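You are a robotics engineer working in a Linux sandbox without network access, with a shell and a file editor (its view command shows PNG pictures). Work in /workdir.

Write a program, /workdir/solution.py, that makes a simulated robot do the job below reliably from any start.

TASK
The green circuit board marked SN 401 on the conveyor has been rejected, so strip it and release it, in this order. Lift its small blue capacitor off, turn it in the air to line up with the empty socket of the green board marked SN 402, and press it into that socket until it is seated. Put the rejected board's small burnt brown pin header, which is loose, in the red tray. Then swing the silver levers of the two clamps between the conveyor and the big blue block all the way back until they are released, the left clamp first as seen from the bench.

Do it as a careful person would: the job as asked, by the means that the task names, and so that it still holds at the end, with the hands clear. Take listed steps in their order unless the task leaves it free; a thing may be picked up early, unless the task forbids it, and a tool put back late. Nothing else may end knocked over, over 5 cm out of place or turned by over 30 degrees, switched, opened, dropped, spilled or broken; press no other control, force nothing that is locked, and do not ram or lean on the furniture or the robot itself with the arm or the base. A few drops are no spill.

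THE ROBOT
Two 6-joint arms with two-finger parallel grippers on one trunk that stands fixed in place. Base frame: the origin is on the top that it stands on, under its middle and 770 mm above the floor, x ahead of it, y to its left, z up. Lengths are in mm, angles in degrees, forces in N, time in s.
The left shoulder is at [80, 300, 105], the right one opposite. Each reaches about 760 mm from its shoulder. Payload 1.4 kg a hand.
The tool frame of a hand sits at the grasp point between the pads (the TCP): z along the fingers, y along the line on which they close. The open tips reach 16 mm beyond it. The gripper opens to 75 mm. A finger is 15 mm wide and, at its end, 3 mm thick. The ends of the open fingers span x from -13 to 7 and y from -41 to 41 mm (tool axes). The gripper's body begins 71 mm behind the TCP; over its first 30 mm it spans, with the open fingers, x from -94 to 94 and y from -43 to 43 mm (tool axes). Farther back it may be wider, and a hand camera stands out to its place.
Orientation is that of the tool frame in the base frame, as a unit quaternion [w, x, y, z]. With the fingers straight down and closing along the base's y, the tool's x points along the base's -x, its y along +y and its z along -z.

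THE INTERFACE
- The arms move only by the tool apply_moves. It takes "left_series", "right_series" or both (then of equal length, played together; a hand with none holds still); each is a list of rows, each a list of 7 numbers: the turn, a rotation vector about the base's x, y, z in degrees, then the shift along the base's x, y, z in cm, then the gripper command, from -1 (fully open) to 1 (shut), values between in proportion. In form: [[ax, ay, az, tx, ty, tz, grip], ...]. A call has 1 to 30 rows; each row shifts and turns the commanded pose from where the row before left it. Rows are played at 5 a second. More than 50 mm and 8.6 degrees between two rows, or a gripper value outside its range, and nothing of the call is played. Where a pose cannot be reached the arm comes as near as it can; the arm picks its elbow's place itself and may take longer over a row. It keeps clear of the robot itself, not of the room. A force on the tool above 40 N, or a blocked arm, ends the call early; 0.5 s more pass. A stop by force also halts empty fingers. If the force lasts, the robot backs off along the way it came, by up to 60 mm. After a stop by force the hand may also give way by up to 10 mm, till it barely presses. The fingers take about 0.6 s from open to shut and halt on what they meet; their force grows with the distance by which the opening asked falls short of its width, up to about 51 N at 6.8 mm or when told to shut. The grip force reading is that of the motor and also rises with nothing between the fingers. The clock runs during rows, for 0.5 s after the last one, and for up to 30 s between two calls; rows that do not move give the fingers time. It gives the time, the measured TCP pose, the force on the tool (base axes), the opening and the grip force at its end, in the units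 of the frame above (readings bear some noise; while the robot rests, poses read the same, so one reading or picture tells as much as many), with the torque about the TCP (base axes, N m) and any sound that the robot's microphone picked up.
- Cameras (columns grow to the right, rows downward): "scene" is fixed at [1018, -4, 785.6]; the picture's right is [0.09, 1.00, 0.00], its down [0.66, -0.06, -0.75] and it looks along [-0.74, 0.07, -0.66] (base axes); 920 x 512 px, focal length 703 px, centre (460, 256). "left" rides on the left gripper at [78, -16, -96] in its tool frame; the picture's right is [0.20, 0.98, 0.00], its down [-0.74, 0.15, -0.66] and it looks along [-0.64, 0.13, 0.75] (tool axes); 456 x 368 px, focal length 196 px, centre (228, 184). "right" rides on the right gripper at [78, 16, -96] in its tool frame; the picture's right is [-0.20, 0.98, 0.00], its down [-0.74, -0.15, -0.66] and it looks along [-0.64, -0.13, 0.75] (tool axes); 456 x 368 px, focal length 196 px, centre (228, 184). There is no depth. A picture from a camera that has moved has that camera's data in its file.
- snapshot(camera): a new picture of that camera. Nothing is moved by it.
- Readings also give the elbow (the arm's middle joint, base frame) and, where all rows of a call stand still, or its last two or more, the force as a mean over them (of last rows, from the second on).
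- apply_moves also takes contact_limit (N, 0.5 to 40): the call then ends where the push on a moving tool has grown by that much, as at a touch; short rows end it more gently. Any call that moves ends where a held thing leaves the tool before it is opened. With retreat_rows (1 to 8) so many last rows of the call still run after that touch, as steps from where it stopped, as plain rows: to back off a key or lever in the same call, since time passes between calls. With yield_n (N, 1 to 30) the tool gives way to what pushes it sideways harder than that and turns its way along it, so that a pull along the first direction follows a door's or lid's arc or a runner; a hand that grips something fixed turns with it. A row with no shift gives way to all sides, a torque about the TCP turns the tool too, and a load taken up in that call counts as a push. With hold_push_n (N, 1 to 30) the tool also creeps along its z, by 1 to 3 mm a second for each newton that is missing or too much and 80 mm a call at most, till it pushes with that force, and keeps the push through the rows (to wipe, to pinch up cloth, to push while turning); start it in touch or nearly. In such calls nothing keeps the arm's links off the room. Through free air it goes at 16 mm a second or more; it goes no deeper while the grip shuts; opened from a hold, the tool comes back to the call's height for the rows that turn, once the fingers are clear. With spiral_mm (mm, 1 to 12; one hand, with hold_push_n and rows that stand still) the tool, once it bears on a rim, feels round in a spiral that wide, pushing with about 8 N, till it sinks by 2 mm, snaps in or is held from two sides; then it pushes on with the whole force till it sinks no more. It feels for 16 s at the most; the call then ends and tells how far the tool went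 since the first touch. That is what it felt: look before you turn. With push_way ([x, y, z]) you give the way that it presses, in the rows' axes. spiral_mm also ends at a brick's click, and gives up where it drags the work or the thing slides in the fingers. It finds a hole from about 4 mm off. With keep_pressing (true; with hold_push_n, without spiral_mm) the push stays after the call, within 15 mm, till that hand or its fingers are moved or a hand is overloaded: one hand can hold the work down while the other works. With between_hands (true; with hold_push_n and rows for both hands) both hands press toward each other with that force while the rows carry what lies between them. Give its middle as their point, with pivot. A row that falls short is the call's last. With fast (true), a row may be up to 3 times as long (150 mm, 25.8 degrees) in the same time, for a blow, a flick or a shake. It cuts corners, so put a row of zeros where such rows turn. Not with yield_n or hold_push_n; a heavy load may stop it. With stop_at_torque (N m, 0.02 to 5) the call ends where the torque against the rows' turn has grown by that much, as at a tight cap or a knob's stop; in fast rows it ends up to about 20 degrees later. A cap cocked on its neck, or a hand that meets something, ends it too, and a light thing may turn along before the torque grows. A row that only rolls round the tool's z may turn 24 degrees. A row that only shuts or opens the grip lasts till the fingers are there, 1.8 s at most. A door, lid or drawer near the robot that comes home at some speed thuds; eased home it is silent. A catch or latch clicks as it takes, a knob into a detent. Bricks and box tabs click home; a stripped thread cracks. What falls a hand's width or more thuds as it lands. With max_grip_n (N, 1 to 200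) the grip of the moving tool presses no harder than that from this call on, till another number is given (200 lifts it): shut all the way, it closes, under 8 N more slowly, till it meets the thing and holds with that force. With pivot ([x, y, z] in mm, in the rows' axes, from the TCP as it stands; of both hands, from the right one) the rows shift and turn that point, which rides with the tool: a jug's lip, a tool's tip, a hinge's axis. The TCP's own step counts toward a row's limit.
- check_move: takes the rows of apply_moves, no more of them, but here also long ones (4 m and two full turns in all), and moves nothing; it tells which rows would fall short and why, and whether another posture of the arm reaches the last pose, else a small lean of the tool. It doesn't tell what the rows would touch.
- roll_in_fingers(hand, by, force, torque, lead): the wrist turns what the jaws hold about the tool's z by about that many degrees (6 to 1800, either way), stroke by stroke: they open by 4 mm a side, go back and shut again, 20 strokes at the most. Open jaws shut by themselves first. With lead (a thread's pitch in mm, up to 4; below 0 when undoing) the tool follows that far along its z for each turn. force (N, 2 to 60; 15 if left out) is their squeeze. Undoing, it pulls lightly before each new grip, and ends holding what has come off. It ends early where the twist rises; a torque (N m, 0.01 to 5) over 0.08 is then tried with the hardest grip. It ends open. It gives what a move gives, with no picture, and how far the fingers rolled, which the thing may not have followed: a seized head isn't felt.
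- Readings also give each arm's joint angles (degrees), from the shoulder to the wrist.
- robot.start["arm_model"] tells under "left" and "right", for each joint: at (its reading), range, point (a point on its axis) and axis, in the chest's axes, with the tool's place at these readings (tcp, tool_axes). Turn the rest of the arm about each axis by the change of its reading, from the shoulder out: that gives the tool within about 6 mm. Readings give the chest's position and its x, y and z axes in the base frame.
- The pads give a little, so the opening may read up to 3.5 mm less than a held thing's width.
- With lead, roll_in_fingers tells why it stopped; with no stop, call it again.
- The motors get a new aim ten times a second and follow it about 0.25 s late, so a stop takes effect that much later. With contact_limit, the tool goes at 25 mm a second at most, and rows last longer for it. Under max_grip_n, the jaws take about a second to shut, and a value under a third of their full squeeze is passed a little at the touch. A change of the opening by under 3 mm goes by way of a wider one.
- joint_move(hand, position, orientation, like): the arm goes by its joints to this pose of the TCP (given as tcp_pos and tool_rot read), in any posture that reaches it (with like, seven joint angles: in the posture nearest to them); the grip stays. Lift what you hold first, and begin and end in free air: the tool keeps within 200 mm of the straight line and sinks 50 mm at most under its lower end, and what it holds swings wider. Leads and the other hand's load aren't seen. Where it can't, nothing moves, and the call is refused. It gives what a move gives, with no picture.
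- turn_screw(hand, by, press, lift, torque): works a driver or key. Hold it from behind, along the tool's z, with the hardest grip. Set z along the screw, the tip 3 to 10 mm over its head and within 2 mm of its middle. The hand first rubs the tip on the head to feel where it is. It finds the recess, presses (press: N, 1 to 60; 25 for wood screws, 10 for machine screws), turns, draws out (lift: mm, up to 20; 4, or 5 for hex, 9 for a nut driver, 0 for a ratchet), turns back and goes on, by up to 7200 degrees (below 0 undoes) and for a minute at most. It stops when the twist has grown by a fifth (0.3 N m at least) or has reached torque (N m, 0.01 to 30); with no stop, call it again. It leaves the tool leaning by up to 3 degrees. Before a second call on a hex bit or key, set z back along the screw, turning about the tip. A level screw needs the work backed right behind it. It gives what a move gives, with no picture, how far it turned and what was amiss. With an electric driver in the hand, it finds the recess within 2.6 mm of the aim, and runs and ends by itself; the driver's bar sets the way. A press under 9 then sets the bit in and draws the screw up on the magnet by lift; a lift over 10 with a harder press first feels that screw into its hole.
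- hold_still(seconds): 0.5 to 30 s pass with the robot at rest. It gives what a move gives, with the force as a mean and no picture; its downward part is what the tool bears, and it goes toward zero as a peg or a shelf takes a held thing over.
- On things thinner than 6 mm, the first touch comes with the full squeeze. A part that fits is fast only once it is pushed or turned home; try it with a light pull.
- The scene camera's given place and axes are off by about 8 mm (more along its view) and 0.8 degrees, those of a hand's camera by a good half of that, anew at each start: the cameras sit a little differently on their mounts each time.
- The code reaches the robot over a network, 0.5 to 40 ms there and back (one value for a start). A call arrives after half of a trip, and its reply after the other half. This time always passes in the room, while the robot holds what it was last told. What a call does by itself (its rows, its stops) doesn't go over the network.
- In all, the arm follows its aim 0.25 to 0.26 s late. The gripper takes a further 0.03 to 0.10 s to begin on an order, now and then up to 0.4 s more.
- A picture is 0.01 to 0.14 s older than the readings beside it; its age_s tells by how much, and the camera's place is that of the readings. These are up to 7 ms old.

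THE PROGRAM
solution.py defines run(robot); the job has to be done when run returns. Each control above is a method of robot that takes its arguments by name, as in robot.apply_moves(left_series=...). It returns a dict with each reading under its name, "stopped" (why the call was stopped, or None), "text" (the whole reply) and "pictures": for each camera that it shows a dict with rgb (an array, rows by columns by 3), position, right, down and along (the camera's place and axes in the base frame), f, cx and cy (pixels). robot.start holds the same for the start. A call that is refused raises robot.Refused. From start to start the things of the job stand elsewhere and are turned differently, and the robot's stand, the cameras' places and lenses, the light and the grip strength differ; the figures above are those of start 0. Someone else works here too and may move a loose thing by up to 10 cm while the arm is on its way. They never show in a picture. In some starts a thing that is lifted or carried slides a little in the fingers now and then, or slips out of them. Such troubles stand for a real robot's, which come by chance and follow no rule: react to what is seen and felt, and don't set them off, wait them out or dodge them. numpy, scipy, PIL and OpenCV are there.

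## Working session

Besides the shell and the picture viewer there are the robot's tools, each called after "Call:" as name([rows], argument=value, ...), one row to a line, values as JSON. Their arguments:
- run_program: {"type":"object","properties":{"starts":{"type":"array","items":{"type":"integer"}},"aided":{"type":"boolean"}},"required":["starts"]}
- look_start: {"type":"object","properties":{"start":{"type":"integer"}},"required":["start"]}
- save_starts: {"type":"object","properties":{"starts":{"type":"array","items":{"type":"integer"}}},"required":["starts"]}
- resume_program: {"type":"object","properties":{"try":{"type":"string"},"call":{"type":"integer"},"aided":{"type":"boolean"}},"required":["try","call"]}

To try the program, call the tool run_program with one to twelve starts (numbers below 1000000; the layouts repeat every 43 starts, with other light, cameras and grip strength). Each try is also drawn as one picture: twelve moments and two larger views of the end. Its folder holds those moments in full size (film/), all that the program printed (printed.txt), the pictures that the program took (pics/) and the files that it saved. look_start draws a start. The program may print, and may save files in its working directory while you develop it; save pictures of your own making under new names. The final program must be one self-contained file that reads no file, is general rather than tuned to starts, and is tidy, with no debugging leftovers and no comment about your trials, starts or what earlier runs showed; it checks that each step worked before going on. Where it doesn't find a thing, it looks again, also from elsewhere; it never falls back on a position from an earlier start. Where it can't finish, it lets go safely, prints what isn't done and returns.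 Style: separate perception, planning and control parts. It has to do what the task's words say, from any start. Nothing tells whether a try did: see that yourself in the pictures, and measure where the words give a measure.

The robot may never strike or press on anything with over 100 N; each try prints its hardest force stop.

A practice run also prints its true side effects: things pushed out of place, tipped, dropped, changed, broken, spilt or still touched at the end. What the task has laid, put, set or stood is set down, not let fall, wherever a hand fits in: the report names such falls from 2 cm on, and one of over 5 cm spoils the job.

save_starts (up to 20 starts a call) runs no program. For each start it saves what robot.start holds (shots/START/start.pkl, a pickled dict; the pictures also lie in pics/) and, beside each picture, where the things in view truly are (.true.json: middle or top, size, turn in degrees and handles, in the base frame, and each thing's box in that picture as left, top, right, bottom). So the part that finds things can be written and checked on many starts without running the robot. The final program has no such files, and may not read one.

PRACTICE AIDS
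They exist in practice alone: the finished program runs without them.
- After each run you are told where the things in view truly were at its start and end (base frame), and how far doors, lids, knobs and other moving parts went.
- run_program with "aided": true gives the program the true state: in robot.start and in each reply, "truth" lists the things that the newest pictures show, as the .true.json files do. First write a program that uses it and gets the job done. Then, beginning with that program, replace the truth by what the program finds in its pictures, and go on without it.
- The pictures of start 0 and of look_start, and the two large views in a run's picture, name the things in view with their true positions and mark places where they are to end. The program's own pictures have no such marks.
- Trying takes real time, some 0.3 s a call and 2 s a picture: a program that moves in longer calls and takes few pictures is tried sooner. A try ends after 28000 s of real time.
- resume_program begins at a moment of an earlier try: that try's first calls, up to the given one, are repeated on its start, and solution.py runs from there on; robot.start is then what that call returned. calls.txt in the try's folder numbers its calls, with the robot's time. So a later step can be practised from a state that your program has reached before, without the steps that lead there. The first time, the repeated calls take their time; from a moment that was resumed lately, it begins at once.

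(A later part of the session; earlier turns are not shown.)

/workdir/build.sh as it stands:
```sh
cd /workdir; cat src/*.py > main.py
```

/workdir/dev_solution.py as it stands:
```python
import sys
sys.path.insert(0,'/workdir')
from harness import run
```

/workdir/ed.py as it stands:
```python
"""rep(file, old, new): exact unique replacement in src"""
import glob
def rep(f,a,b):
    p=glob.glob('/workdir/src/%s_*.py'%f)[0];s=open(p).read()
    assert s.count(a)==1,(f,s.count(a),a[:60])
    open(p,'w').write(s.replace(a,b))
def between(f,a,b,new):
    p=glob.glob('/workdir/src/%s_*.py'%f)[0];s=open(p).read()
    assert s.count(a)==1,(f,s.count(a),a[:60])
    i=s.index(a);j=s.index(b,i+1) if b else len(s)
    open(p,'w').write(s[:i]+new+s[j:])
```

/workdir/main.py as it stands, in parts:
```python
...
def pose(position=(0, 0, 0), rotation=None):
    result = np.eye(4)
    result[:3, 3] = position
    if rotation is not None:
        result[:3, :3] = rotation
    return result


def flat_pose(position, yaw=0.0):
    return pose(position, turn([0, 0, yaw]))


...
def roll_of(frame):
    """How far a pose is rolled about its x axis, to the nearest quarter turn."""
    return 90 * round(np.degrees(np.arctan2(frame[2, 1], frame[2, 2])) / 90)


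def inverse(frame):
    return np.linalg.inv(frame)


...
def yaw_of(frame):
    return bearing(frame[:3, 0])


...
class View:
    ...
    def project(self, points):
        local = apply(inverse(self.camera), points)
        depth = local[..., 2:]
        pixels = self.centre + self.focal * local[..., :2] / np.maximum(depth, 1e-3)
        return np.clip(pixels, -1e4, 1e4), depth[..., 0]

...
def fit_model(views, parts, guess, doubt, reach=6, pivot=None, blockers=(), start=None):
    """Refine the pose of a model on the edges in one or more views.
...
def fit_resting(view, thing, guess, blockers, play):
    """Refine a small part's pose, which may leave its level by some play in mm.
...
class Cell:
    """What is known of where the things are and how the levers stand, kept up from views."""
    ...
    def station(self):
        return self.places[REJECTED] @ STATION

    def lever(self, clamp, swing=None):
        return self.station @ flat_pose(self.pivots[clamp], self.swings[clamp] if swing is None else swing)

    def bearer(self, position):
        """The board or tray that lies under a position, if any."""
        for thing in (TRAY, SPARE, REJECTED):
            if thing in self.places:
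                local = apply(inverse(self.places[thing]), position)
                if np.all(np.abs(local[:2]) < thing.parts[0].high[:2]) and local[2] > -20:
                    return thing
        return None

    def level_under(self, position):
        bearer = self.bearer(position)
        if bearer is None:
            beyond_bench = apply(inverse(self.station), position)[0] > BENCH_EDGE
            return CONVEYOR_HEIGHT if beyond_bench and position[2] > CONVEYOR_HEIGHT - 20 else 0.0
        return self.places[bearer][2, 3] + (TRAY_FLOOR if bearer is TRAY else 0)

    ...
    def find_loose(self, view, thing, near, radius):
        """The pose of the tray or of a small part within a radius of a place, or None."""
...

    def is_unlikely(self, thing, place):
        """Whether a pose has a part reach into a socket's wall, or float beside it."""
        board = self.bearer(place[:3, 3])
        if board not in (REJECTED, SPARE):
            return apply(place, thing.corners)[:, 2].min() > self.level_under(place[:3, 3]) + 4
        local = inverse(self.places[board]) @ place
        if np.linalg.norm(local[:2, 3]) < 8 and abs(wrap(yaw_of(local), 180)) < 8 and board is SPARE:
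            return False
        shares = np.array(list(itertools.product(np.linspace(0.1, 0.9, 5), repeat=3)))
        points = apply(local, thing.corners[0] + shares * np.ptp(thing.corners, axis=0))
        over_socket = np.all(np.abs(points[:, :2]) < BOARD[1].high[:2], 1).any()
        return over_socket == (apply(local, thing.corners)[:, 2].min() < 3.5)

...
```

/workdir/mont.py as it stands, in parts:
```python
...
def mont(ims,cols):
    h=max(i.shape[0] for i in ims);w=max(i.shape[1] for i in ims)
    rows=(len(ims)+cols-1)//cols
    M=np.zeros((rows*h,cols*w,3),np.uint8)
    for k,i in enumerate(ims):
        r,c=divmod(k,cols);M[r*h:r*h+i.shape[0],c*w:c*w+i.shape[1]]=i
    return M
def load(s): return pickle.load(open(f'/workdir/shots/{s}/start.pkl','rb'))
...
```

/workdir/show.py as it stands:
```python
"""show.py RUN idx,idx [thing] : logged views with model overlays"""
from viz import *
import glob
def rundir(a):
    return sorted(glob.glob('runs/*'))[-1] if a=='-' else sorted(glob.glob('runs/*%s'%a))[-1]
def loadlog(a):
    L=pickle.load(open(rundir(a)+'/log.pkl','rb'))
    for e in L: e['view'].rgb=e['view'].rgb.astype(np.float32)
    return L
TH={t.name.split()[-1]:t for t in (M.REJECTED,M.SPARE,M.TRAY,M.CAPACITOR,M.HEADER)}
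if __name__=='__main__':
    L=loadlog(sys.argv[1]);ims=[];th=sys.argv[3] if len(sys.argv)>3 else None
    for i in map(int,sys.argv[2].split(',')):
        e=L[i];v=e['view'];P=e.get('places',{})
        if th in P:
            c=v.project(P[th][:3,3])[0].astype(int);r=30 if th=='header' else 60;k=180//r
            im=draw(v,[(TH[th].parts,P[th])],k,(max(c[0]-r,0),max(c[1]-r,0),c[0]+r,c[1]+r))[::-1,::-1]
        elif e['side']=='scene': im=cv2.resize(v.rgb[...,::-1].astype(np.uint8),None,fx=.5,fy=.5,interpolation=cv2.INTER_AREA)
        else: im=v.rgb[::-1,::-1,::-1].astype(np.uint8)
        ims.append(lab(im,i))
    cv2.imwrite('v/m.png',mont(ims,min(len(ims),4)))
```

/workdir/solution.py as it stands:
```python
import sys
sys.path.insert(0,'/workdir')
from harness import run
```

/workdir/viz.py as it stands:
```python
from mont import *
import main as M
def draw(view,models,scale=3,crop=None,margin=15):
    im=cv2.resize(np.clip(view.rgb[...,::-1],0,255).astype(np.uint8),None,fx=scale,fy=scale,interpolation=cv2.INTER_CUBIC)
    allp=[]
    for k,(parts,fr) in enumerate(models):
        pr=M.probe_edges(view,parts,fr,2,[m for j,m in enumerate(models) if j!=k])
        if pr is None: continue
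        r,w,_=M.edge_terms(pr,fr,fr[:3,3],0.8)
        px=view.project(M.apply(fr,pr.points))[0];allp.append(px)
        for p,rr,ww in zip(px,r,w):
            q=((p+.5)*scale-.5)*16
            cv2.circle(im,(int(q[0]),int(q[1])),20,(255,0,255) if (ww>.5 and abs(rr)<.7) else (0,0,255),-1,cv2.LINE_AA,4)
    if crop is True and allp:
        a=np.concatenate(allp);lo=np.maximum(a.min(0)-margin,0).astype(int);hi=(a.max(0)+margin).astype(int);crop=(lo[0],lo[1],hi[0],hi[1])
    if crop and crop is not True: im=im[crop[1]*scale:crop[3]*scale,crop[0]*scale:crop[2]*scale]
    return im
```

View /workdir/v/m.png

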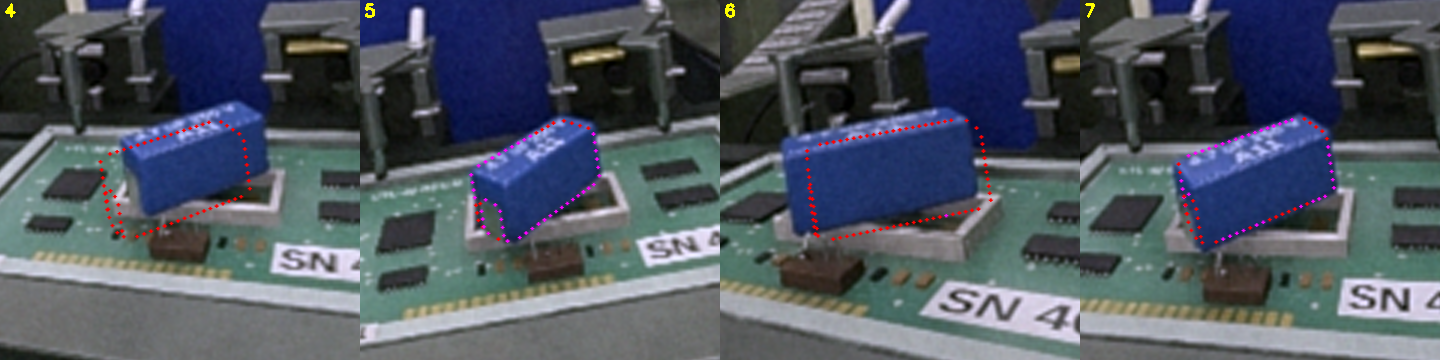

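```bash
cd /workdir && export OMP_NUM_THREADS=1 && cat > t42.py <<'E'
from show import *
np.set_printoptions(precision=1,suppress=True,linewidth=170)
L=loadlog(sys.argv[1]);th=M.CAPACITOR
for i in map(int,sys.argv[2].split(',')):
    e=L[i];v=e['view'];P=e.get('places') or L[4]['places']
    c=M.Cell();c.places={TH[k]:p for k,p in P.items()}
    rec=[];fr=M.fit_resting
    def g(view,thing,guess,b,play):
        r=fr(view,thing,guess,b,play);rec.append((r,guess));return r
    M.fit_resting=g
    h=c.find_loose(v,th,P['capacitor'][:3,3],100);M.fit_resting=fr
    inv=M.inverse(P['401'])
    print('view',i,'n',len(rec),'->',None if h is None else (inv@h)[:3,3])
    for (m,p),gs in sorted(rec,key=lambda r:-r[0][0])[:8]:
        print('   %.2f'%m,(inv@p)[:3,3],'%.0f'%M.yaw_of(inv@p),c.is_unlikely(th,p),'from',(inv@gs)[:3,3])
E
python t42.py 031_start35 0,4,5,6,7
```

```text
view 0 n 23 -> [ -2.3 -11.9  17. ]
   3.38 [ -8.2 -15.3  11.1] -137 True from [-7.4 -4.1 11. ]
   3.35 [ -9.  -16.1  11. ] -137 True from [-10.4 -17.   11. ]
   3.35 [ -9.1 -16.1  11. ] -137 True from [-10.7 -16.6  11. ]
   3.35 [ -9.  -16.1  11. ] -137 True from [-10.4 -17.   11. ]
   3.35 [ -9.  -16.1  11. ] -137 True from [-10.7 -16.6  11. ]
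   3.35 [ -9.1 -16.1  11. ] -136 True from [-10.4 -17.   11. ]
   3.35 [ -8.4 -15.6  11.1] -137 True from [-7.3 -9.1 11. ]
   3.34 [ -2.3 -11.9  17. ] -137 False from [ -3.4 -12.2  17. ]
view 4 n 5 -> [-3.8 10.6 11.4]
   2.95 [-3.8 10.6 11.4] -142 True from [-7.4  0.9 11. ]
   2.72 [-3.4  9.5 11.6] -142 True from [-2.4 -4.1 11. ]
   0.00 [-7.4 -4.1 11. ] -138 True from [-7.4 -4.1 11. ]
   0.00 [-7.3 -9.1 11. ] -138 True from [-7.3 -9.1 11. ]
   0.00 [-12.4  -4.2  11. ] -138 True from [-12.4  -4.2  11. ]
view 5 n 5 -> [-0.3 10.8 11.5]
   3.15 [-0.3 10.8 11.5] -142 True from [-0.7  8.9 11.4]
   3.14 [-0.4 10.7 11.5] -142 True from [-5.7  8.9 11.4]
   3.10 [-0.1 10.9 11.5] -142 True from [ 4.3  8.9 11.4]
   3.08 [-0.2 11.7 11.4] -142 True from [-0.7 13.9 11.4]
   3.08 [-0.3 10.  11.7] -142 True from [-0.8  3.9 11.4]
view 6 n 5 -> [-15.1  14.6  12. ]
   2.30 [-15.1  14.6  12. ] -139 True from [-5.7  8.9 11.4]
   2.17 [-9.4 19.6 12. ] -141 True from [-0.7 13.9 11.4]
   0.00 [-0.7  8.9 11.4] -141 True from [-0.7  8.9 11.4]
   0.00 [-0.8  3.9 11.4] -141 True from [-0.8  3.9 11.4]
   0.00 [ 4.3  8.8 11.4] -141 True from [ 4.3  8.8 11.4]
view 7 n 5 -> [-3.2 10.  11.9]
   2.85 [-3.2 10.  11.9] -140 True from [ 1.4 10.  11.7]
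   2.84 [-3.5 10.8 11.7] -140 True from [-3.5 15.1 11.7]
   2.81 [-3.5  9.2 12. ] -141 True from [-3.7  5.1 11.7]
   2.80 [-3.6  9.9 11.9] -141 True from [-3.6 10.1 11.7]
   2.77 [-3.8  9.9 11.9] -142 True from [-8.6 10.2 11.7]
```

```bash
cd /workdir && export OMP_NUM_THREADS=1 && python - <<'E'
from ed import *
rep('g','''        if thing in self.places:
            for x, y in ((0, 0), (5, 0), (-5, 0), (0, 5), (0, -5)):
                merit, place = fit_resting(view, thing, pose([x, y, 0]) @ self.places[thing], blockers, 0)
                fits.append((1.04 * merit, place))
''','''        for start in self.poses_round(thing):
            merit, place = fit_resting(view, thing, start, blockers, 0)
            fits.append((1.04 * merit, place))
''')
rep('g','''    def is_unlikely(self, thing, place):''','''    def poses_round(self, thing):
        """Poses round the one in which a part was last seen, at each height at which it may rest."""
        if thing not in self.places:
            return []
        known = self.places[thing]
        height = known[2, 3] - self.level_under(known[:3, 3])
        rises = [stance[2, 3] - height for stance in thing.stances if roll_of(stance) == roll_of(known)]
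        return [pose([x, y, rise]) @ known for rise in [0] + [rise for rise in rises if abs(rise) > 3]
                for x, y in ((0, 0), (5, 0), (-5, 0), (0, 5), (0, -5))]

    def is_unlikely(self, thing, place):''')
E
sh build.sh; python t42.py 031_start35 0,4,5,6,7,8,9,10 | grep -A2 view
```

```text
view 0 n 28 -> [ -2.2 -11.8  17. ]
   3.38 [ -8.2 -15.3  11.1] -137 True from [-7.4 -4.1 11. ]
   3.35 [ -9.  -16.1  11. ] -137 True from [-10.4 -17.   11. ]
--
view 4 n 10 -> [-0.5 -0.2 17. ]
   3.06 [-0.5 -0.2 17. ] -140 False from [-7.4 -4.1 17. ]
   3.06 [-0.4 -0.3 17. ] -140 False from [-2.4 -4.1 17. ]
--
view 5 n 10 -> [-0.2  0.8 16.7]
   3.20 [-0.2  0.8 16.7] -139 False from [-0.7  8.9 17. ]
   3.20 [-0.2  1.3 16.6] -139 False from [-0.7 13.9 17. ]
--
view 6 n 10 -> [-1.3  1.2 16.8]
   2.86 [-1.3  1.2 16.8] -141 False from [-0.7 13.9 17. ]
   2.84 [-1.1  0.8 16.9] -141 False from [-0.8  8.9 17. ]
--
view 7 n 10 -> [-0.6  1.  16.6]
   2.97 [-0.6  1.  16.6] -141 False from [-3.6 15.1 17. ]
   2.96 [-0.6  0.8 16.7] -141 False from [-8.6 10.2 17. ]
--
view 8 n 10 -> [-1.2  0.6 17. ]
   2.92 [-1.2  0.6 17. ] -140 False from [-3.6  5.1 17. ]
   2.89 [-1.4  1.  16.9] -140 False from [-3.6 10.1 17. ]
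--
view 9 n 10 -> [-1.1  0.7 17.2]
   2.65 [-1.1  0.7 17.2] -142 False from [-3.7  5.1 17. ]
   2.65 [-1.3  1.  17.1] -142 False from [-3.6 10.1 17. ]
--
view 10 n 10 -> [ 2.5  3.8 17.3]
   2.64 [ 2.5  3.8 17.3] -144 False from [ 1.4 10.  16.9]
   2.63 [ 2.   3.6 17.3] -142 False from [-3.7  5.2 17. ]
```

```bash
cd /workdir && cp dev_solution.py solution.py && cat drops.json
```

```text
{}
```

Call:
run_program(starts=[10,12,13,14,18,19], aided=true)

```text
start 10: the program ran to its end; ended at 512 s after 283 calls; force stops 0; side effects: none; picture: runs/032_start10/film.png
truly, at the start (base frame, mm): blue capacitor middle [524.0, 124.0, 174.0], turned -48.0 degrees; board SN 402 socket top [205.0, 252.0, 2.0], turned -90.0 degrees; burnt pin header middle [495.0, 124.0, 162.0], turned -90.0 degrees; reject tray middle [196.0, 29.0, 16.0], turned 82.0 degrees; left swing clamp middle [594.0, 187.0, 199.0], turned to 58.0 degrees (shut 0.0, open 58.0); right swing clamp middle [594.0, 59.0, 198.0], turned to 58.0 degrees (shut 0.0, open 58.0); board carrier middle [524.0, -376.0, 156.0], turned -90.0 degrees; lamp switch middle [280.0, -445.0, 65.0], turned to 0.0 degrees (shut 0.0, open 90.0); left clamp piston middle [568.0, 192.0, 169.0], slid to 1.6 (shut 0.0, open 4.0); board carrier middle [524.0, 124.0, 156.0], turned -90.0 degrees; circuit board middle [524.0, 124.0, 159.0], turned -90.0 degrees; circuit board middle [205.0, 252.0, 4.0], turned -90.0 degrees; board carrier middle [524.0, 659.0, 156.0], turned -90.0 degrees
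truly, at the end (base frame, mm): blue capacitor middle [211.0, 242.0, 13.0], turned 90.0 degrees; board SN 402 socket top [212.0, 242.0, 2.0], turned -90.0 degrees; burnt pin header middle [192.0, 25.0, 10.0], turned 115.0 degrees; reject tray middle [196.0, 29.0, 16.0], turned 82.0 degrees; left swing clamp middle [614.0, 201.0, 199.0], turned to -0.0 degrees (shut 0.0, open 58.0); right swing clamp middle [614.0, 73.0, 198.0], turned to -0.0 degrees (shut 0.0, open 58.0); forward button middle [195.0, -640.0, 60.0], slid to -0.0 (shut 0.0, open 3.0); main switch middle [205.0, -445.0, 65.0], turned to 90.0 degrees (shut 0.0, open 90.0); emergency stop switch middle [215.0, -740.0, 79.0], slid to 0.0 (shut 0.0, open 8.0); tester lid middle [150.0, 760.0, 94.0], turned to -0.0 degrees (shut 0.0, open 100.0); lamp switch middle [280.0, -445.0, 65.0], turned to 0.0 degrees (shut 0.0, open 90.0); test button middle [-2.0, 665.0, 65.0], slid to -0.0 (shut 0.0, open 3.0); board carrier middle [524.0, 659.0, 156.0], turned -90.0 degrees; tester power switch middle [-5.0, 850.0, 70.0], turned to 0.0 degrees (shut 0.0, open 90.0); board carrier middle [524.0, -376.0, 156.0], turned -90.0 degrees; circuit board middle [212.0, 242.0, 4.0], turned -90.0 degrees
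truly, parts that move: left swing clamp turns from 0 (shut) to 58 (open) degrees: 58 at the start, -0 to 58 on the way, -0 at the end; right swing clamp turns from 0 (shut) to 58 (open) degrees: 58 at the start, -0 to 58 on the way, -0 at the end; lamp switch turns from 0 (shut) to 90 (open) degrees: 0 at the start, 0 to 0 on the way, 0 at the end; left clamp piston slides from 0 (shut) to 4 (open) mm: 1.6 at the start, -0 to 1.6 on the way, -0 at the end; tester lid turns from 0 (shut) to 100 (open) degrees: -0 at the start, -0 to -0 on the way, -0 at the end; test button slides from 0 (shut) to 3 (open) mm: -0 at the start, -0 to -0 on the way, -0 at the end; tester power switch turns from 0 (shut) to 90 (open) degrees: 0 at the start, 0 to 0 on the way, 0 at the end; main switch turns from 0 (shut) to 90 (open) degrees: 90 at the start, 90 to 90 on the way, 90 at the end
Trying again: the capacitor has missed the socket.
Trying again: the capacitor has left the fingers.
Trying again: the right arm was stopped: stopped in row 1 (right hand): the held thing left the tool; the commanded pose is now the measured one.
Trying again: the capacitor is not where it was.
Trying again: the capacitor is not where it was.
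All steps are done.
sim 512s cpu 106s views 80

start 12: the program ran to its end; ended at 221 s after 129 calls; force stops 0; side effects: none; picture: runs/032_start12/film.png
truly, at the start (base frame, mm): blue capacitor middle [574.0, 74.0, 174.0], turned -48.0 degrees; board SN 402 socket top [273.0, 132.0, 2.0], turned -22.0 degrees; burnt pin header middle [545.0, 74.0, 162.0], turned -90.0 degrees; reject tray middle [322.0, -235.0, 16.0], turned -52.0 degrees; left swing clamp middle [644.0, 137.0, 199.0], turned to 58.0 degrees (shut 0.0, open 58.0); right swing clamp middle [644.0, 9.0, 198.0], turned to 58.0 degrees (shut 0.0, open 58.0); board carrier middle [574.0, -426.0, 156.0], turned -90.0 degrees; circuit board middle [273.0, 132.0, 4.0], turned -22.0 degrees; main switch middle [255.0, -495.0, 65.0], turned to 90.0 degrees (shut 0.0, open 90.0); left clamp piston middle [618.0, 142.0, 169.0], slid to 1.6 (shut 0.0, open 4.0); board carrier middle [574.0, 74.0, 156.0], turned -90.0 degrees; circuit board middle [574.0, 74.0, 159.0], turned -90.0 degrees; small pin header middle [675.0, -358.0, 165.0], turned -115.0 degrees; small pin header middle [678.0, -382.0, 165.0], turned -68.0 degrees; small pin header middle [681.0, -406.0, 165.0], turned -71.0 degrees; small pin header middle [675.0, -430.0, 165.0], turned -74.0 degrees
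truly, at the end (base frame, mm): blue capacitor middle [276.0, 125.0, 13.0], turned -23.0 degrees; board SN 402 socket top [276.0, 125.0, 2.0], turned -23.0 degrees; burnt pin header middle [318.0, -245.0, 10.0], turned -142.0 degrees; reject tray middle [319.0, -238.0, 16.0], turned -52.0 degrees; left swing clamp middle [664.0, 151.0, 199.0], turned to 0.4 degrees (shut 0.0, open 58.0); right swing clamp middle [664.0, 23.0, 198.0], turned to 0.0 degrees (shut 0.0, open 58.0); reverse button middle [245.0, -570.0, 60.0], slid to -0.0 (shut 0.0, open 3.0); stop button middle [245.0, -630.0, 60.0], slid to -0.0 (shut 0.0, open 3.0); main switch middle [255.0, -495.0, 65.0], turned to 90.0 degrees (shut 0.0, open 90.0); forward button middle [245.0, -690.0, 60.0], slid to -0.0 (shut 0.0, open 3.0); lamp switch middle [330.0, -495.0, 65.0], turned to 0.0 degrees (shut 0.0, open 90.0); measure button middle [7.0, -640.0, 41.0], slid to -0.0 (shut 0.0, open 3.0); emergency stop switch middle [265.0, -790.0, 79.0], slid to 0.0 (shut 0.0, open 8.0); board carrier middle [574.0, -426.0, 156.0], turned -90.0 degrees
truly, parts that move: left swing clamp turns from 0 (shut) to 58 (open) degrees: 58 at the start, 0.4 to 58 on the way, 0.4 at the end; right swing clamp turns from 0 (shut) to 58 (open) degrees: 58 at the start, -0 to 58 on the way, 0 at the end; main switch turns from 0 (shut) to 90 (open) degrees: 90 at the start, 90 to 90 on the way, 90 at the end; left clamp piston slides from 0 (shut) to 4 (open) mm: 1.6 at the start, -0 to 1.6 on the way, -0 at the end; reverse button slides from 0 (shut) to 3 (open) mm: -0 at the start, -0 to -0 on the way, -0 at the end; measure button slides from 0 (shut) to 3 (open) mm: -0 at the start, -0 to -0 on the way, -0 at the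 end; emergency stop switch slides from 0 (shut) to 8 (open) mm: 0 at the start, 0 to 0 on the way, 0 at the end; stop button slides from 0 (shut) to 3 (open) mm: -0 at the start, -0 to -0 on the way, -0 at the end
All steps are done.
sim 221s cpu 36s views 37

start 13: the program ran to its end; ended at 248 s after 145 calls; force stops 0; side effects: none; picture: runs/032_start13/film.png
truly, at the start (base frame, mm): blue capacitor middle [524.0, 24.0, 174.0], turned -48.0 degrees; board SN 402 socket top [285.0, 193.0, 2.0], turned -92.0 degrees; burnt pin header middle [495.0, 24.0, 162.0], turned -90.0 degrees; reject tray middle [262.0, -76.0, 16.0], turned 41.0 degrees; left swing clamp middle [594.0, 87.0, 199.0], turned to 58.0 degrees (shut 0.0, open 58.0); right swing clamp middle [594.0, -41.0, 198.0], turned to 58.0 degrees (shut 0.0, open 58.0); circuit board middle [285.0, 193.0, 4.0], turned -92.0 degrees; board carrier middle [524.0, -476.0, 156.0], turned -90.0 degrees; board carrier middle [524.0, 559.0, 156.0], turned -90.0 degrees; circuit board middle [524.0, 24.0, 159.0], turned -90.0 degrees; board carrier middle [524.0, 24.0, 156.0], turned -90.0 degrees; tester lid middle [150.0, 660.0, 94.0], turned to -0.0 degrees (shut 0.0, open 100.0)
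truly, at the end (base frame, mm): blue capacitor middle [282.0, 186.0, 13.0], turned -92.0 degrees; board SN 402 socket top [282.0, 186.0, 2.0], turned -92.0 degrees; burnt pin header middle [266.0, -81.0, 10.0], turned -139.0 degrees; reject tray middle [262.0, -76.0, 16.0], turned 40.0 degrees; left swing clamp middle [614.0, 101.0, 199.0], turned to -0.0 degrees (shut 0.0, open 58.0); right swing clamp middle [614.0, -27.0, 198.0], turned to 0.1 degrees (shut 0.0, open 58.0); tester lid middle [150.0, 660.0, 94.0], turned to -0.0 degrees (shut 0.0, open 100.0); stop button middle [195.0, -680.0, 60.0], slid to -0.0 (shut 0.0, open 3.0); forward button middle [195.0, -740.0, 60.0], slid to -0.0 (shut 0.0, open 3.0); test button middle [-2.0, 565.0, 65.0], slid to -0.0 (shut 0.0, open 3.0); emergency stop switch middle [215.0, -840.0, 79.0], slid to 0.0 (shut 0.0, open 8.0); tester power switch middle [-5.0, 750.0, 70.0], turned to 0.0 degrees (shut 0.0, open 90.0); board carrier middle [524.0, 559.0, 156.0], turned -90.0 degrees; board carrier middle [524.0, -476.0, 156.0], turned -90.0 degrees; board tester plug middle [288.0, 930.0, 95.0], turned -90.0 degrees; board tester cord middle [157.0, 886.0, 10.0]
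truly, parts that move: left swing clamp turns from 0 (shut) to 58 (open) degrees: 58 at the start, 0 to 58 on the way, -0 at the end; right swing clamp turns from 0 (shut) to 58 (open) degrees: 58 at the start, -0 to 58 on the way, 0.1 at the end; tester lid turns from 0 (shut) to 100 (open) degrees: -0 at the start, -0 to -0 on the way, -0 at the end; tester power switch turns from 0 (shut) to 90 (open) degrees: 0 at the start, 0 to 0 on the way, 0 at the end; test button slides from 0 (shut) to 3 (open) mm: -0 at the start, -0 to -0 on the way, -0 at the end; right socket contact slides from 0 (shut) to 2 (open) mm: -0 at the start, -0 to -0 on the way, -0 at the end; right clamp piston slides from 0 (shut) to 4 (open) mm: 1.6 at the start, 1.6 to 1.6 on the way, 1.6 at the end; left clamp piston slides from 0 (shut) to 4 (open) mm: 1.6 at the start, -0 to 1.6 on the way, -0 at the end
All steps are done.
sim 248s cpu 43s views 42

start 14: the program ran to its end; ended at 223 s after 133 calls; force stops 0; side effects: none; picture: runs/032_start14/film.png
truly, at the start (base frame, mm): blue capacitor middle [574.0, 74.0, 174.0], turned -48.0 degrees; board SN 402 socket top [306.0, 130.0, 2.0], turned -18.0 degrees; burnt pin header middle [545.0, 74.0, 162.0], turned -90.0 degrees; reject tray middle [305.0, -181.0, 16.0], turned -20.0 degrees; left swing clamp middle [644.0, 137.0, 199.0], turned to 58.0 degrees (shut 0.0, open 58.0); right swing clamp middle [644.0, 9.0, 198.0], turned to 58.0 degrees (shut 0.0, open 58.0); board carrier middle [574.0, -426.0, 156.0], turned -90.0 degrees; circuit board middle [306.0, 130.0, 4.0], turned -18.0 degrees; left clamp piston middle [618.0, 142.0, 169.0], slid to 1.6 (shut 0.0, open 4.0); board carrier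 middle [574.0, 74.0, 156.0], turned -90.0 degrees; circuit board middle [574.0, 74.0, 159.0], turned -90.0 degrees; board carrier middle [574.0, 609.0, 156.0], turned -90.0 degrees; right clamp piston middle [618.0, 15.0, 169.0], slid to 1.6 (shut 0.0, open 4.0)
truly, at the end (base frame, mm): blue capacitor middle [311.0, 122.0, 13.0], turned -18.0 degrees; board SN 402 socket top [311.0, 123.0, 2.0], turned -18.0 degrees; burnt pin header middle [298.0, -189.0, 10.0], turned -169.0 degrees; reject tray middle [298.0, -184.0, 16.0], turned -20.0 degrees; left swing clamp middle [664.0, 151.0, 199.0], turned to 0.0 degrees (shut 0.0, open 58.0); right swing clamp middle [664.0, 23.0, 198.0], turned to 0.0 degrees (shut 0.0, open 58.0); stop button middle [245.0, -630.0, 60.0], slid to -0.0 (shut 0.0, open 3.0); tester lid middle [200.0, 710.0, 94.0], turned to -0.0 degrees (shut 0.0, open 100.0); test button middle [48.0, 615.0, 65.0], slid to -0.0 (shut 0.0, open 3.0); forward button middle [245.0, -690.0, 60.0], slid to -0.0 (shut 0.0, open 3.0); emergency stop switch middle [265.0, -790.0, 79.0], slid to 0.0 (shut 0.0, open 8.0); tester power switch middle [45.0, 800.0, 70.0], turned to 0.0 degrees (shut 0.0, open 90.0); board carrier middle [574.0, 609.0, 156.0], turned -90.0 degrees; board tester cord middle [207.0, 936.0, 10.0]
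truly, parts that move: left swing clamp turns from 0 (shut) to 58 (open) degrees: 58 at the start, 0 to 58 on the way, 0 at the end; right swing clamp turns from 0 (shut) to 58 (open) degrees: 58 at the start, -0 to 58 on the way, 0 at the end; left clamp piston slides from 0 (shut) to 4 (open) mm: 1.6 at the start, -0 to 1.6 on the way, -0 at the end; right clamp piston slides from 0 (shut) to 4 (open) mm: 1.6 at the start, -0 to 1.6 on the way, -0 at the end; tester lid turns from 0 (shut) to 100 (open) degrees: -0 at the start, -0 to -0 on the way, -0 at the end; test button slides from 0 (shut) to 3 (open) mm: -0 at the start, -0 to -0 on the way, -0 at the end; tester power switch turns from 0 (shut) to 90 (open) degrees: 0 at the start, 0 to 0 on the way, 0 at the end; reverse button slides from 0 (shut) to 3 (open) mm: -0 at the start, -0 to -0 on the way, -0 at the end
All steps are done.
sim 224s cpu 33s views 39

start 18: the program ran to its end; ended at 275 s after 165 calls; force stops 0; side effects: none; picture: runs/032_start18/film.png
truly, at the start (base frame, mm): blue capacitor middle [524.0, 74.0, 174.0], turned -48.0 degrees; board SN 402 socket top [195.0, 10.0, 2.0], turned -110.0 degrees; burnt pin header middle [495.0, 74.0, 162.0], turned -90.0 degrees; reject tray middle [246.0, -212.0, 16.0], turned 81.0 degrees; left swing clamp middle [594.0, 137.0, 199.0], turned to 58.0 degrees (shut 0.0, open 58.0); right swing clamp middle [594.0, 9.0, 198.0], turned to 58.0 degrees (shut 0.0, open 58.0); board carrier middle [524.0, -426.0, 156.0], turned -90.0 degrees; left clamp piston middle [568.0, 142.0, 169.0], slid to 1.6 (shut 0.0, open 4.0); small pin header middle [625.0, -358.0, 165.0], turned -115.0 degrees; lamp switch middle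 [280.0, -495.0, 65.0], turned to 0.0 degrees (shut 0.0, open 90.0); small pin header middle [628.0, -382.0, 165.0], turned -68.0 degrees; circuit board middle [524.0, 74.0, 159.0], turned -90.0 degrees; board carrier middle [524.0, 74.0, 156.0], turned -90.0 degrees; small pin header middle [631.0, -406.0, 165.0], turned -71.0 degrees; small pin header middle [625.0, -430.0, 165.0], turned -74.0 degrees; small pin header middle [654.0, -362.0, 165.0], turned -77.0 degrees
truly, at the end (base frame, mm): blue capacitor middle [199.0, 3.0, 13.0], turned -109.0 degrees; board SN 402 socket top [199.0, 3.0, 2.0], turned -109.0 degrees; burnt pin header middle [239.0, -219.0, 10.0], turned 171.0 degrees; reject tray middle [237.0, -212.0, 16.0], turned 81.0 degrees; left swing clamp middle [614.0, 151.0, 199.0], turned to -0.0 degrees (shut 0.0, open 58.0); right swing clamp middle [594.0, 9.0, 198.0], turned to 58.0 degrees (shut 0.0, open 58.0); reverse button middle [195.0, -570.0, 60.0], slid to -0.0 (shut 0.0, open 3.0); stop button middle [195.0, -630.0, 60.0], slid to -0.0 (shut 0.0, open 3.0); main switch middle [205.0, -495.0, 65.0], turned to 90.0 degrees (shut 0.0, open 90.0); forward button middle [195.0, -690.0, 60.0], slid to -0.0 (shut 0.0, open 3.0); lamp switch middle [280.0, -495.0, 65.0], turned to 0.0 degrees (shut 0.0, open 90.0); emergency stop switch middle [215.0, -790.0, 79.0], slid to 0.0 (shut 0.0, open 8.0); board carrier middle [524.0, -426.0, 156.0], turned -90.0 degrees
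truly, parts that move: left swing clamp turns from 0 (shut) to 58 (open) degrees: 58 at the start, 0 to 58 on the way, -0 at the end; right swing clamp turns from 0 (shut) to 58 (open) degrees: 58 at the start, 57.9 to 58 on the way, 58 at the end; left clamp piston slides from 0 (shut) to 4 (open) mm: 1.6 at the start, -0 to 1.6 on the way, -0 at the end; lamp switch turns from 0 (shut) to 90 (open) degrees: 0 at the start, 0 to 0 on the way, 0 at the end; main switch turns from 0 (shut) to 90 (open) degrees: 90 at the start, 90 to 90 on the way, 90 at the end; reverse button slides from 0 (shut) to 3 (open) mm: -0 at the start, -0 to -0 on the way, -0 at the end; measure button slides from 0 (shut) to 3 (open) mm: -0 at the start, -0 to -0 on the way, -0 at the end; stop button slides from 0 (shut) to 3 (open) mm: -0 at the start, -0 to -0 on the way, -0 at the end
Trying again: the left lever was not found.
Trying again: the left lever was not found.
Trying again: the left lever was not found.
Trying again: the left lever was not found.
Trying again: the left lever was not found.
Could not release the left clamp: it did not work in several tries.
Not done: release the left clamp; release the right clamp.
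sim 275s cpu 54s views 54

start 19: the program ran to its end; ended at 239 s after 142 calls; force stops 0; side effects: none; picture: runs/032_start19/film.png
truly, at the start (base frame, mm): blue capacitor middle [524.0, 74.0, 174.0], turned -48.0 degrees; board SN 402 socket top [249.0, 73.0, 2.0], turned 77.0 degrees; burnt pin header middle [495.0, 74.0, 162.0], turned -90.0 degrees; reject tray middle [260.0, -129.0, 16.0], turned 54.0 degrees; left swing clamp middle [594.0, 137.0, 199.0], turned to 58.0 degrees (shut 0.0, open 58.0); right swing clamp middle [594.0, 9.0, 198.0], turned to 58.0 degrees (shut 0.0, open 58.0); board carrier middle [524.0, -426.0, 156.0], turned -90.0 degrees; left clamp piston middle [568.0, 142.0, 169.0], slid to 1.6 (shut 0.0, open 4.0); circuit board middle [524.0, 74.0, 159.0], turned -90.0 degrees; board carrier middle [524.0, 74.0, 156.0], turned -90.0 degrees; circuit board middle [249.0, 73.0, 4.0], turned 77.0 degrees; right clamp piston middle [568.0, 15.0, 169.0], slid to 1.6 (shut 0.0, open 4.0); board carrier middle [524.0, 609.0, 156.0], turned -90.0 degrees
truly, at the end (base frame, mm): blue capacitor middle [245.0, 67.0, 13.0], turned -104.0 degrees; board SN 402 socket top [244.0, 67.0, 2.0], turned 76.0 degrees; burnt pin header middle [264.0, -131.0, 10.0], turned -126.0 degrees; reject tray middle [260.0, -129.0, 16.0], turned 54.0 degrees; left swing clamp middle [614.0, 151.0, 199.0], turned to 0.0 degrees (shut 0.0, open 58.0); right swing clamp middle [614.0, 23.0, 198.0], turned to 0.3 degrees (shut 0.0, open 58.0); stop button middle [195.0, -630.0, 60.0], slid to -0.0 (shut 0.0, open 3.0); tester lid middle [150.0, 710.0, 94.0], turned to -0.0 degrees (shut 0.0, open 100.0); forward button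 middle [195.0, -690.0, 60.0], slid to -0.0 (shut 0.0, open 3.0); test button middle [-2.0, 615.0, 65.0], slid to -0.0 (shut 0.0, open 3.0); emergency stop switch middle [215.0, -790.0, 79.0], slid to 0.0 (shut 0.0, open 8.0); tester power switch middle [-5.0, 800.0, 70.0], turned to 0.0 degrees (shut 0.0, open 90.0); board carrier middle [524.0, 609.0, 156.0], turned -90.0 degrees; board tester cord middle [157.0, 936.0, 10.0]
truly, parts that move: left swing clamp turns from 0 (shut) to 58 (open) degrees: 58 at the start, 0 to 58 on the way, 0 at the end; right swing clamp turns from 0 (shut) to 58 (open) degrees: 58 at the start, -0 to 58 on the way, 0.3 at the end; left clamp piston slides from 0 (shut) to 4 (open) mm: 1.6 at the start, -0 to 1.6 on the way, -0 at the end; right clamp piston slides from 0 (shut) to 4 (open) mm: 1.6 at the start, -0 to 1.6 on the way, -0 at the end; tester lid turns from 0 (shut) to 100 (open) degrees: -0 at the start, -0 to -0 on the way, -0 at the end; test button slides from 0 (shut) to 3 (open) mm: -0 at the start, -0 to -0 on the way, -0 at the end; tester power switch turns from 0 (shut) to 90 (open) degrees: 0 at the start, 0 to 0 on the way, 0 at the end; reverse button slides from 0 (shut) to 3 (open) mm: -0 at the start, -0 to -0 on the way, -0 at the end
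All steps are done.
sim 239s cpu 41s views 41
```

```bash
cd /workdir && export OMP_NUM_THREADS=1 && sed -n '/release left/,$p' runs/032_start18/events.txt | grep -v "pull \|reg \|prepare" | cut -c1-150 | head -40
```

```text
137.2  release left
145.0   lever left v25 True 0.44 n38 57.9 [0. 0. 0.] [58.0]
145.0   locate 401 l
151.7    observe 401 v26 [530.6  74.9 156.1]/-90.0
156.0   lever left v27 True 1.00 n16 58.0 [-0.   1.8 -1. ] [58.0]
156.0   swing_lever l left left t54 [-17.6 -17.6]
158.0    lever left v28 True 1.00 n16 58.0 [ 0.   2.1 -1.9] [58.0]
160.4    settled [-1.3  0.   0.1]
161.3    shut 6.1
186.7   lever left v29 True 0.29 n25 10.0 [ 0.   2.1 -1.9] [-0.0]
186.7   locate 401 l
193.3    observe 401 v30 [531.2  75.  156.1]/-89.4
197.8   lever left v31 False 0.50 n8 10.0 [ 0.   2.1 -1.9] [-0.0]
198.8   lever left v32 False 0.22 n4 10.0 [ 0.   2.1 -1.9] [-0.0]
199.7   lever left v33 False 0.59 n10 10.0 [ 0.   2.1 -1.9] [-0.0]
204.4   lever left v34 True 0.29 n25 9.9 [ 0.   2.1 -1.9] [-0.0]
204.4   locate 401 l
211.2    observe 401 v35 [531.1  75.2 156.5]/-89.2
215.6   lever left v36 False 0.50 n8 9.9 [ 0.   2.1 -1.9] [-0.0]
216.5   lever left v37 False 0.22 n4 9.9 [ 0.   2.1 -1.9] [-0.0]
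217.4   lever left v38 False 0.47 n7 9.9 [ 0.   2.1 -1.9] [-0.0]
222.1   lever left v39 True 0.30 n26 10.1 [ 0.   2.1 -1.9] [-0.0]
222.1   locate 401 l
228.8    observe 401 v40 [531.7  75.  156.7]/-89.2
233.0   lever left v41 False 0.50 n8 10.1 [ 0.   2.1 -1.9] [-0.0]
234.0   lever left v42 False 0.35 n7 10.1 [ 0.   2.1 -1.9] [-0.0]
234.8   lever left v43 False 0.53 n9 10.1 [ 0.   2.1 -1.9] [-0.0]
239.5   lever left v44 True 0.29 n25 10.0 [ 0.   2.1 -1.9] [-0.0]
239.5   locate 401 l
246.2    observe 401 v45 [531.9  75.  156.3]/-89.2
250.4   lever left v46 False 0.50 n8 10.0 [ 0.   2.1 -1.9] [-0.0]
251.3   lever left v47 False 0.26 n5 10.0 [ 0.   2.1 -1.9] [-0.0]
252.2   lever left v48 False 0.47 n7 10.0 [ 0.   2.1 -1.9] [-0.0]
256.9   lever left v49 True 0.29 n25 10.0 [ 0.   2.1 -1.9] [-0.0]
256.9   locate 401 l
263.9    observe 401 v50 [529.6  76.5 156.8]/-89.3
268.2   lever left v51 False 0.44 n7 10.0 [ 0.   2.1 -1.9] [-0.0]
269.1   lever left v52 False 0.33 n6 10.0 [ 0.   2.1 -1.9] [-0.0]
270.1   lever left v53 False 0.53 n8 10.0 [ 0.   2.1 -1.9] [-0.0]
270.1   TROUBLE it did not work in several tries
```

```bash
cd /workdir && for s in 14 18; do sed -n '/pick . header/,/release left/p' runs/032_start$s/events.txt | grep -v "pull \|prepare" | cut -c1-150 | head -40; done
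```

```text
 97.2  pick l header w18 t42
101.2     reg 401 0.72 n312 [  0.    0.1  -0.5  -2.1   0.8   2.1 -10.4   0.7  -0.5]
101.2   observe header v18 [546.1  72.5 159.3]/90.3
103.5     reg 401 0.66 n318 [  0.    0.2  -0.4  -2.2   0.9   2.2 -10.8   0.8   0.3]
103.5   observe header v19 [546.4  74.4 159.8]/90.9
105.9   settled [ 0.9 -1.   0.8]
107.0   shut 16.6
109.2  deliver l
114.0   observe tray v20 [ 301.2 -189.6    0. ]/160.0
114.0   set_down l [ 301.2 -189.6   10.6]/10.0 tray
115.6    observe tray v21 [ 302.2 -190.9    0. ]/159.0
119.2    let go [ 302.  -186.2   26.1]/99.7
121.3  locate header
123.5   observe header v22 [ 298.5 -196.1    6.6]/10.7
123.5  locate tray l
126.5   observe tray v23 [ 297.3 -191.1    0. ]/160.0
126.5  release left
107.2  pick l header w18 t32
110.3     reg 401 0.82 n353 [ 0.  -0.7  1.6  2.  -0.1 -1.6 14.5  0.9 -1.9]
110.3   observe header v19 [499.2  74.9 159.3]/92.0
112.6     reg 401 0.82 n366 [ 0.  -0.7  1.6  2.  -0.1 -1.5 14.5  0.9 -1.7]
112.6   observe header v20 [499.9  76.5 159.3]/89.4
115.6   settled [ 1.3 -0.7 -0.2]
116.5   shut 16.7
118.6  deliver l
124.0   observe tray v21 [ 248.3 -220.     0. ]/81.0
124.0   set_down l [ 248.3 -220.    10.6]/-9.0 tray
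125.7    observe tray v22 [ 248.3 -220.     0. ]/81.0
129.2    let go [ 251.2 -219.    28.3]/80.7
131.3  locate header
133.5   observe header v23 [ 246.6 -228.7    6.6]/-9.1
133.5  locate tray l
137.2   observe tray v24 [ 243.5 -218.8    0. ]/80.0
137.2  release left
```

```bash
cd /workdir && export OMP_NUM_THREADS=1 && cat > t43.py <<'E'
"""t43.py RUN idx,.. clamp : lever views with overlays at released / found"""
from show import *
L=loadlog(sys.argv[1]);ims=[];clamp=sys.argv[3]
for i in map(int,sys.argv[2].split(',')):
    e=L[i];v=e['view'];P=e['places'];c=M.Cell();c.places={TH[k]:p for k,p in P.items()}
    f=c.lever(clamp,0);p=v.project(f[:3,3])[0].astype(int);r=45;k=4
    box=(max(p[0]-r,0),max(p[1]-r,0),p[0]+r,p[1]+r)
    a=draw(v,[(M.LEVER_AND_ARM if e['side']=='scene' else M.LEVER,f)],k,box);b=draw(v,[],k,box)
    ims+=[lab(a,i),b]
cv2.imwrite('v/m.png',mont(ims,4))
E
python t43.py 032_start18 29,31,32,33 left
```

```text
(no output)
```

View /workdir/v/m.png

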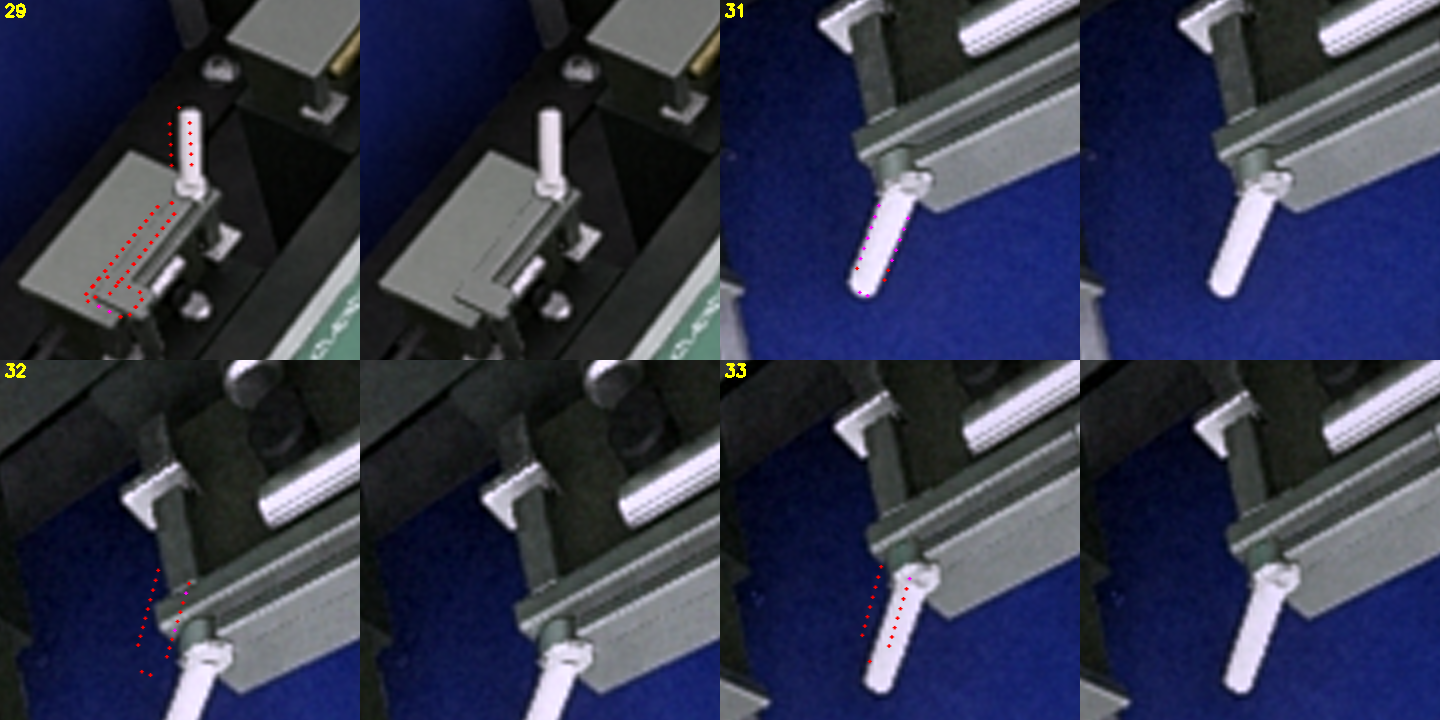

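```bash
cd /workdir && export OMP_NUM_THREADS=1 && cat > t44.py <<'E'
"""collect lever views (scene and hand) from logs into lev.pkl"""
from show import *
import re
out=[]
for d in sorted(glob.glob('runs/0[2-9]*')):
    if not glob.glob(d+'/log.pkl') or not glob.glob(d+'/events.txt') or int(d[5:8])<24: continue
    try: L=pickle.load(open(d+'/log.pkl','rb'))
    except Exception as e: continue
    ev=open(d+'/events.txt').read()
    for m in re.finditer(r'lever (left|right) v(\d+) (\w+) ([\d.]+) n(\d+) ([-\d.]+) \[[^\]]*\] \[([^\]]*)\]',ev):
        e=L[int(m.group(2))]
        if not m.group(7) or 'places' not in e: continue
        out.append(dict(run=d[5:],i=int(m.group(2)),clamp=m.group(1),view=e['view'],side=e['side'],P=e['places'],true=float(m.group(7).split(',')[0]),got=float(m.group(6)),ok=m.group(3),sup=float(m.group(4)),t=e['t']))
pickle.dump(out,open('lev.pkl','wb'))
for side in ('scene',):
    for lo,hi in ((-1,3),(3,55),(55,60)):
        print(lo,hi,[ (o['run'][:3]+'_'+o['run'][9:],round(o['got']-o['true'],1)) if abs(o['got']-o['true'])>2 or o['ok']!='True' else round(o['got']-o['true'],1) for o in out if o['side']=='scene' and lo<o['true']<=hi])
print(len(out),sum(o['side']!='scene' for o in out),[(o['run'],o['i'],o['sup']) for o in out if o['side']!='scene' and (o['ok']!='True' or o['sup']<.8) and '18' not in o['run']])
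E
python t44.py; grep -B3 "v32 " runs/032_start18/events.txt | cut -c1-150
```

```text
-1 3 [0.3, 0.3, 0.8, 0.8, 1.1, 1.3, 1.4, 1.6, 1.0, 1.5, 1.4, 1.6, 1.4, 1.3, 1.2, 1.4, 1.3, 1.6, 1.2, 1.6, 0.0, 0.5, 1.1, 1.5, 1.0, 1.0, -0.1, -0.1, 0.6, 0.9, 1.5, 1.7, 0.7, 0.9, 0.8, 0.5, ('032_18', 10.0), ('032_18', 9.9), ('032_18', 10.1), ('032_18', 10.0), ('032_18', 10.0), 0.0, 0.2]
3 55 []
55 60 [0.0, 0.1, 0.0, 0.0, -0.6, 0.0, 0.0, 0.0, 0.0, 0.0, 0.0, -0.6, 0.0, 0.0, 0.0, 0.0, 0.0, 0.0, 0.1, 0.0, 0.0, 0.0, 0.0, 0.0, 0.0, -0.3, 0.1, 0.0, -0.2, 0.0, 0.0, 0.0, 0.0, -2.0, -0.7, -0.3, 0.1, 0.0, 0.0, -0.6, -0.1, 0.0, 0.0, -0.1, -1.7, -1.3]
182 93 []
197.8     reg 401 0.95 n205 [-0.  -0.7  1.6  2.  -0.5 -2.3 14.7  0.1 -1.5]
197.8   lever left v31 False 0.50 n8 10.0 [ 0.   2.1 -1.9] [-0.0]
198.8     reg 401 False [-0.  -0.7  1.6  2.  -0.5 -2.3 14.7  0.1 -1.5]
198.8   lever left v32 False 0.22 n4 10.0 [ 0.   2.1 -1.9] [-0.0]
```

```bash
cd /workdir && export OMP_NUM_THREADS=1 && cat > t45.py <<'E'
from show import *
np.set_printoptions(precision=1,suppress=True,linewidth=170)
O=pickle.load(open('lev.pkl','rb'))
o=[o for o in O if o['run']=='032_start18' and o['i']==29][0]
v=o['view'];v.rgb=v.rgb.astype(np.float32);c=M.Cell();c.places={TH[k]:p for k,p in o['P'].items()}
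ims=[]
for parts in (M.LEVER_AND_ARM,M.LEVER):
  starts=[c.station@M.flat_pose(M.PIVOTS['left'],s) for s in np.linspace(0,58,7)]
  for k,st in enumerate(starts[:4]):
    f=M.fit_model([v],parts,starts[3],[2,2,2,.5,.5,90],5,start=st);l=M.inverse(c.station)@f.pose
    print(k,'%.2f n%d'%(f.support,f.count),l[:3,3]-M.PIVOTS['left'],'%.1f'%M.yaw_of(l))
    p=v.project(st[:3,3])[0].astype(int);r=45
    if parts is M.LEVER_AND_ARM: ims.append(draw(v,[(parts,f.pose)],4,(p[0]-r,p[1]-r,p[0]+r,p[1]+r)))
cv2.imwrite('v/m.png',mont(ims,4));print(v.camera[:3,3],v.focal)
E
python t45.py
```

```text
0 0.29 n25 [-5.  -2.  -1.8] 10.0
1 0.28 n24 [-5.2 -1.9 -1.9] 10.5
2 0.22 n20 [-4.8 -4.3 -0.9] 17.6
3 0.22 n20 [-4.7 -4.3 -0.8] 17.6
0 1.00 n11 [-1.9 -0.8 -0.7] -5.5
1 1.00 n11 [-1.9 -0.8 -0.7] -5.5
2 1.00 n11 [-1.9 -0.8 -0.7] -5.5
3 1.00 n11 [-1.9 -0.8 -0.7] -5.5
[207.7 482.4 897.7] 615.9
```

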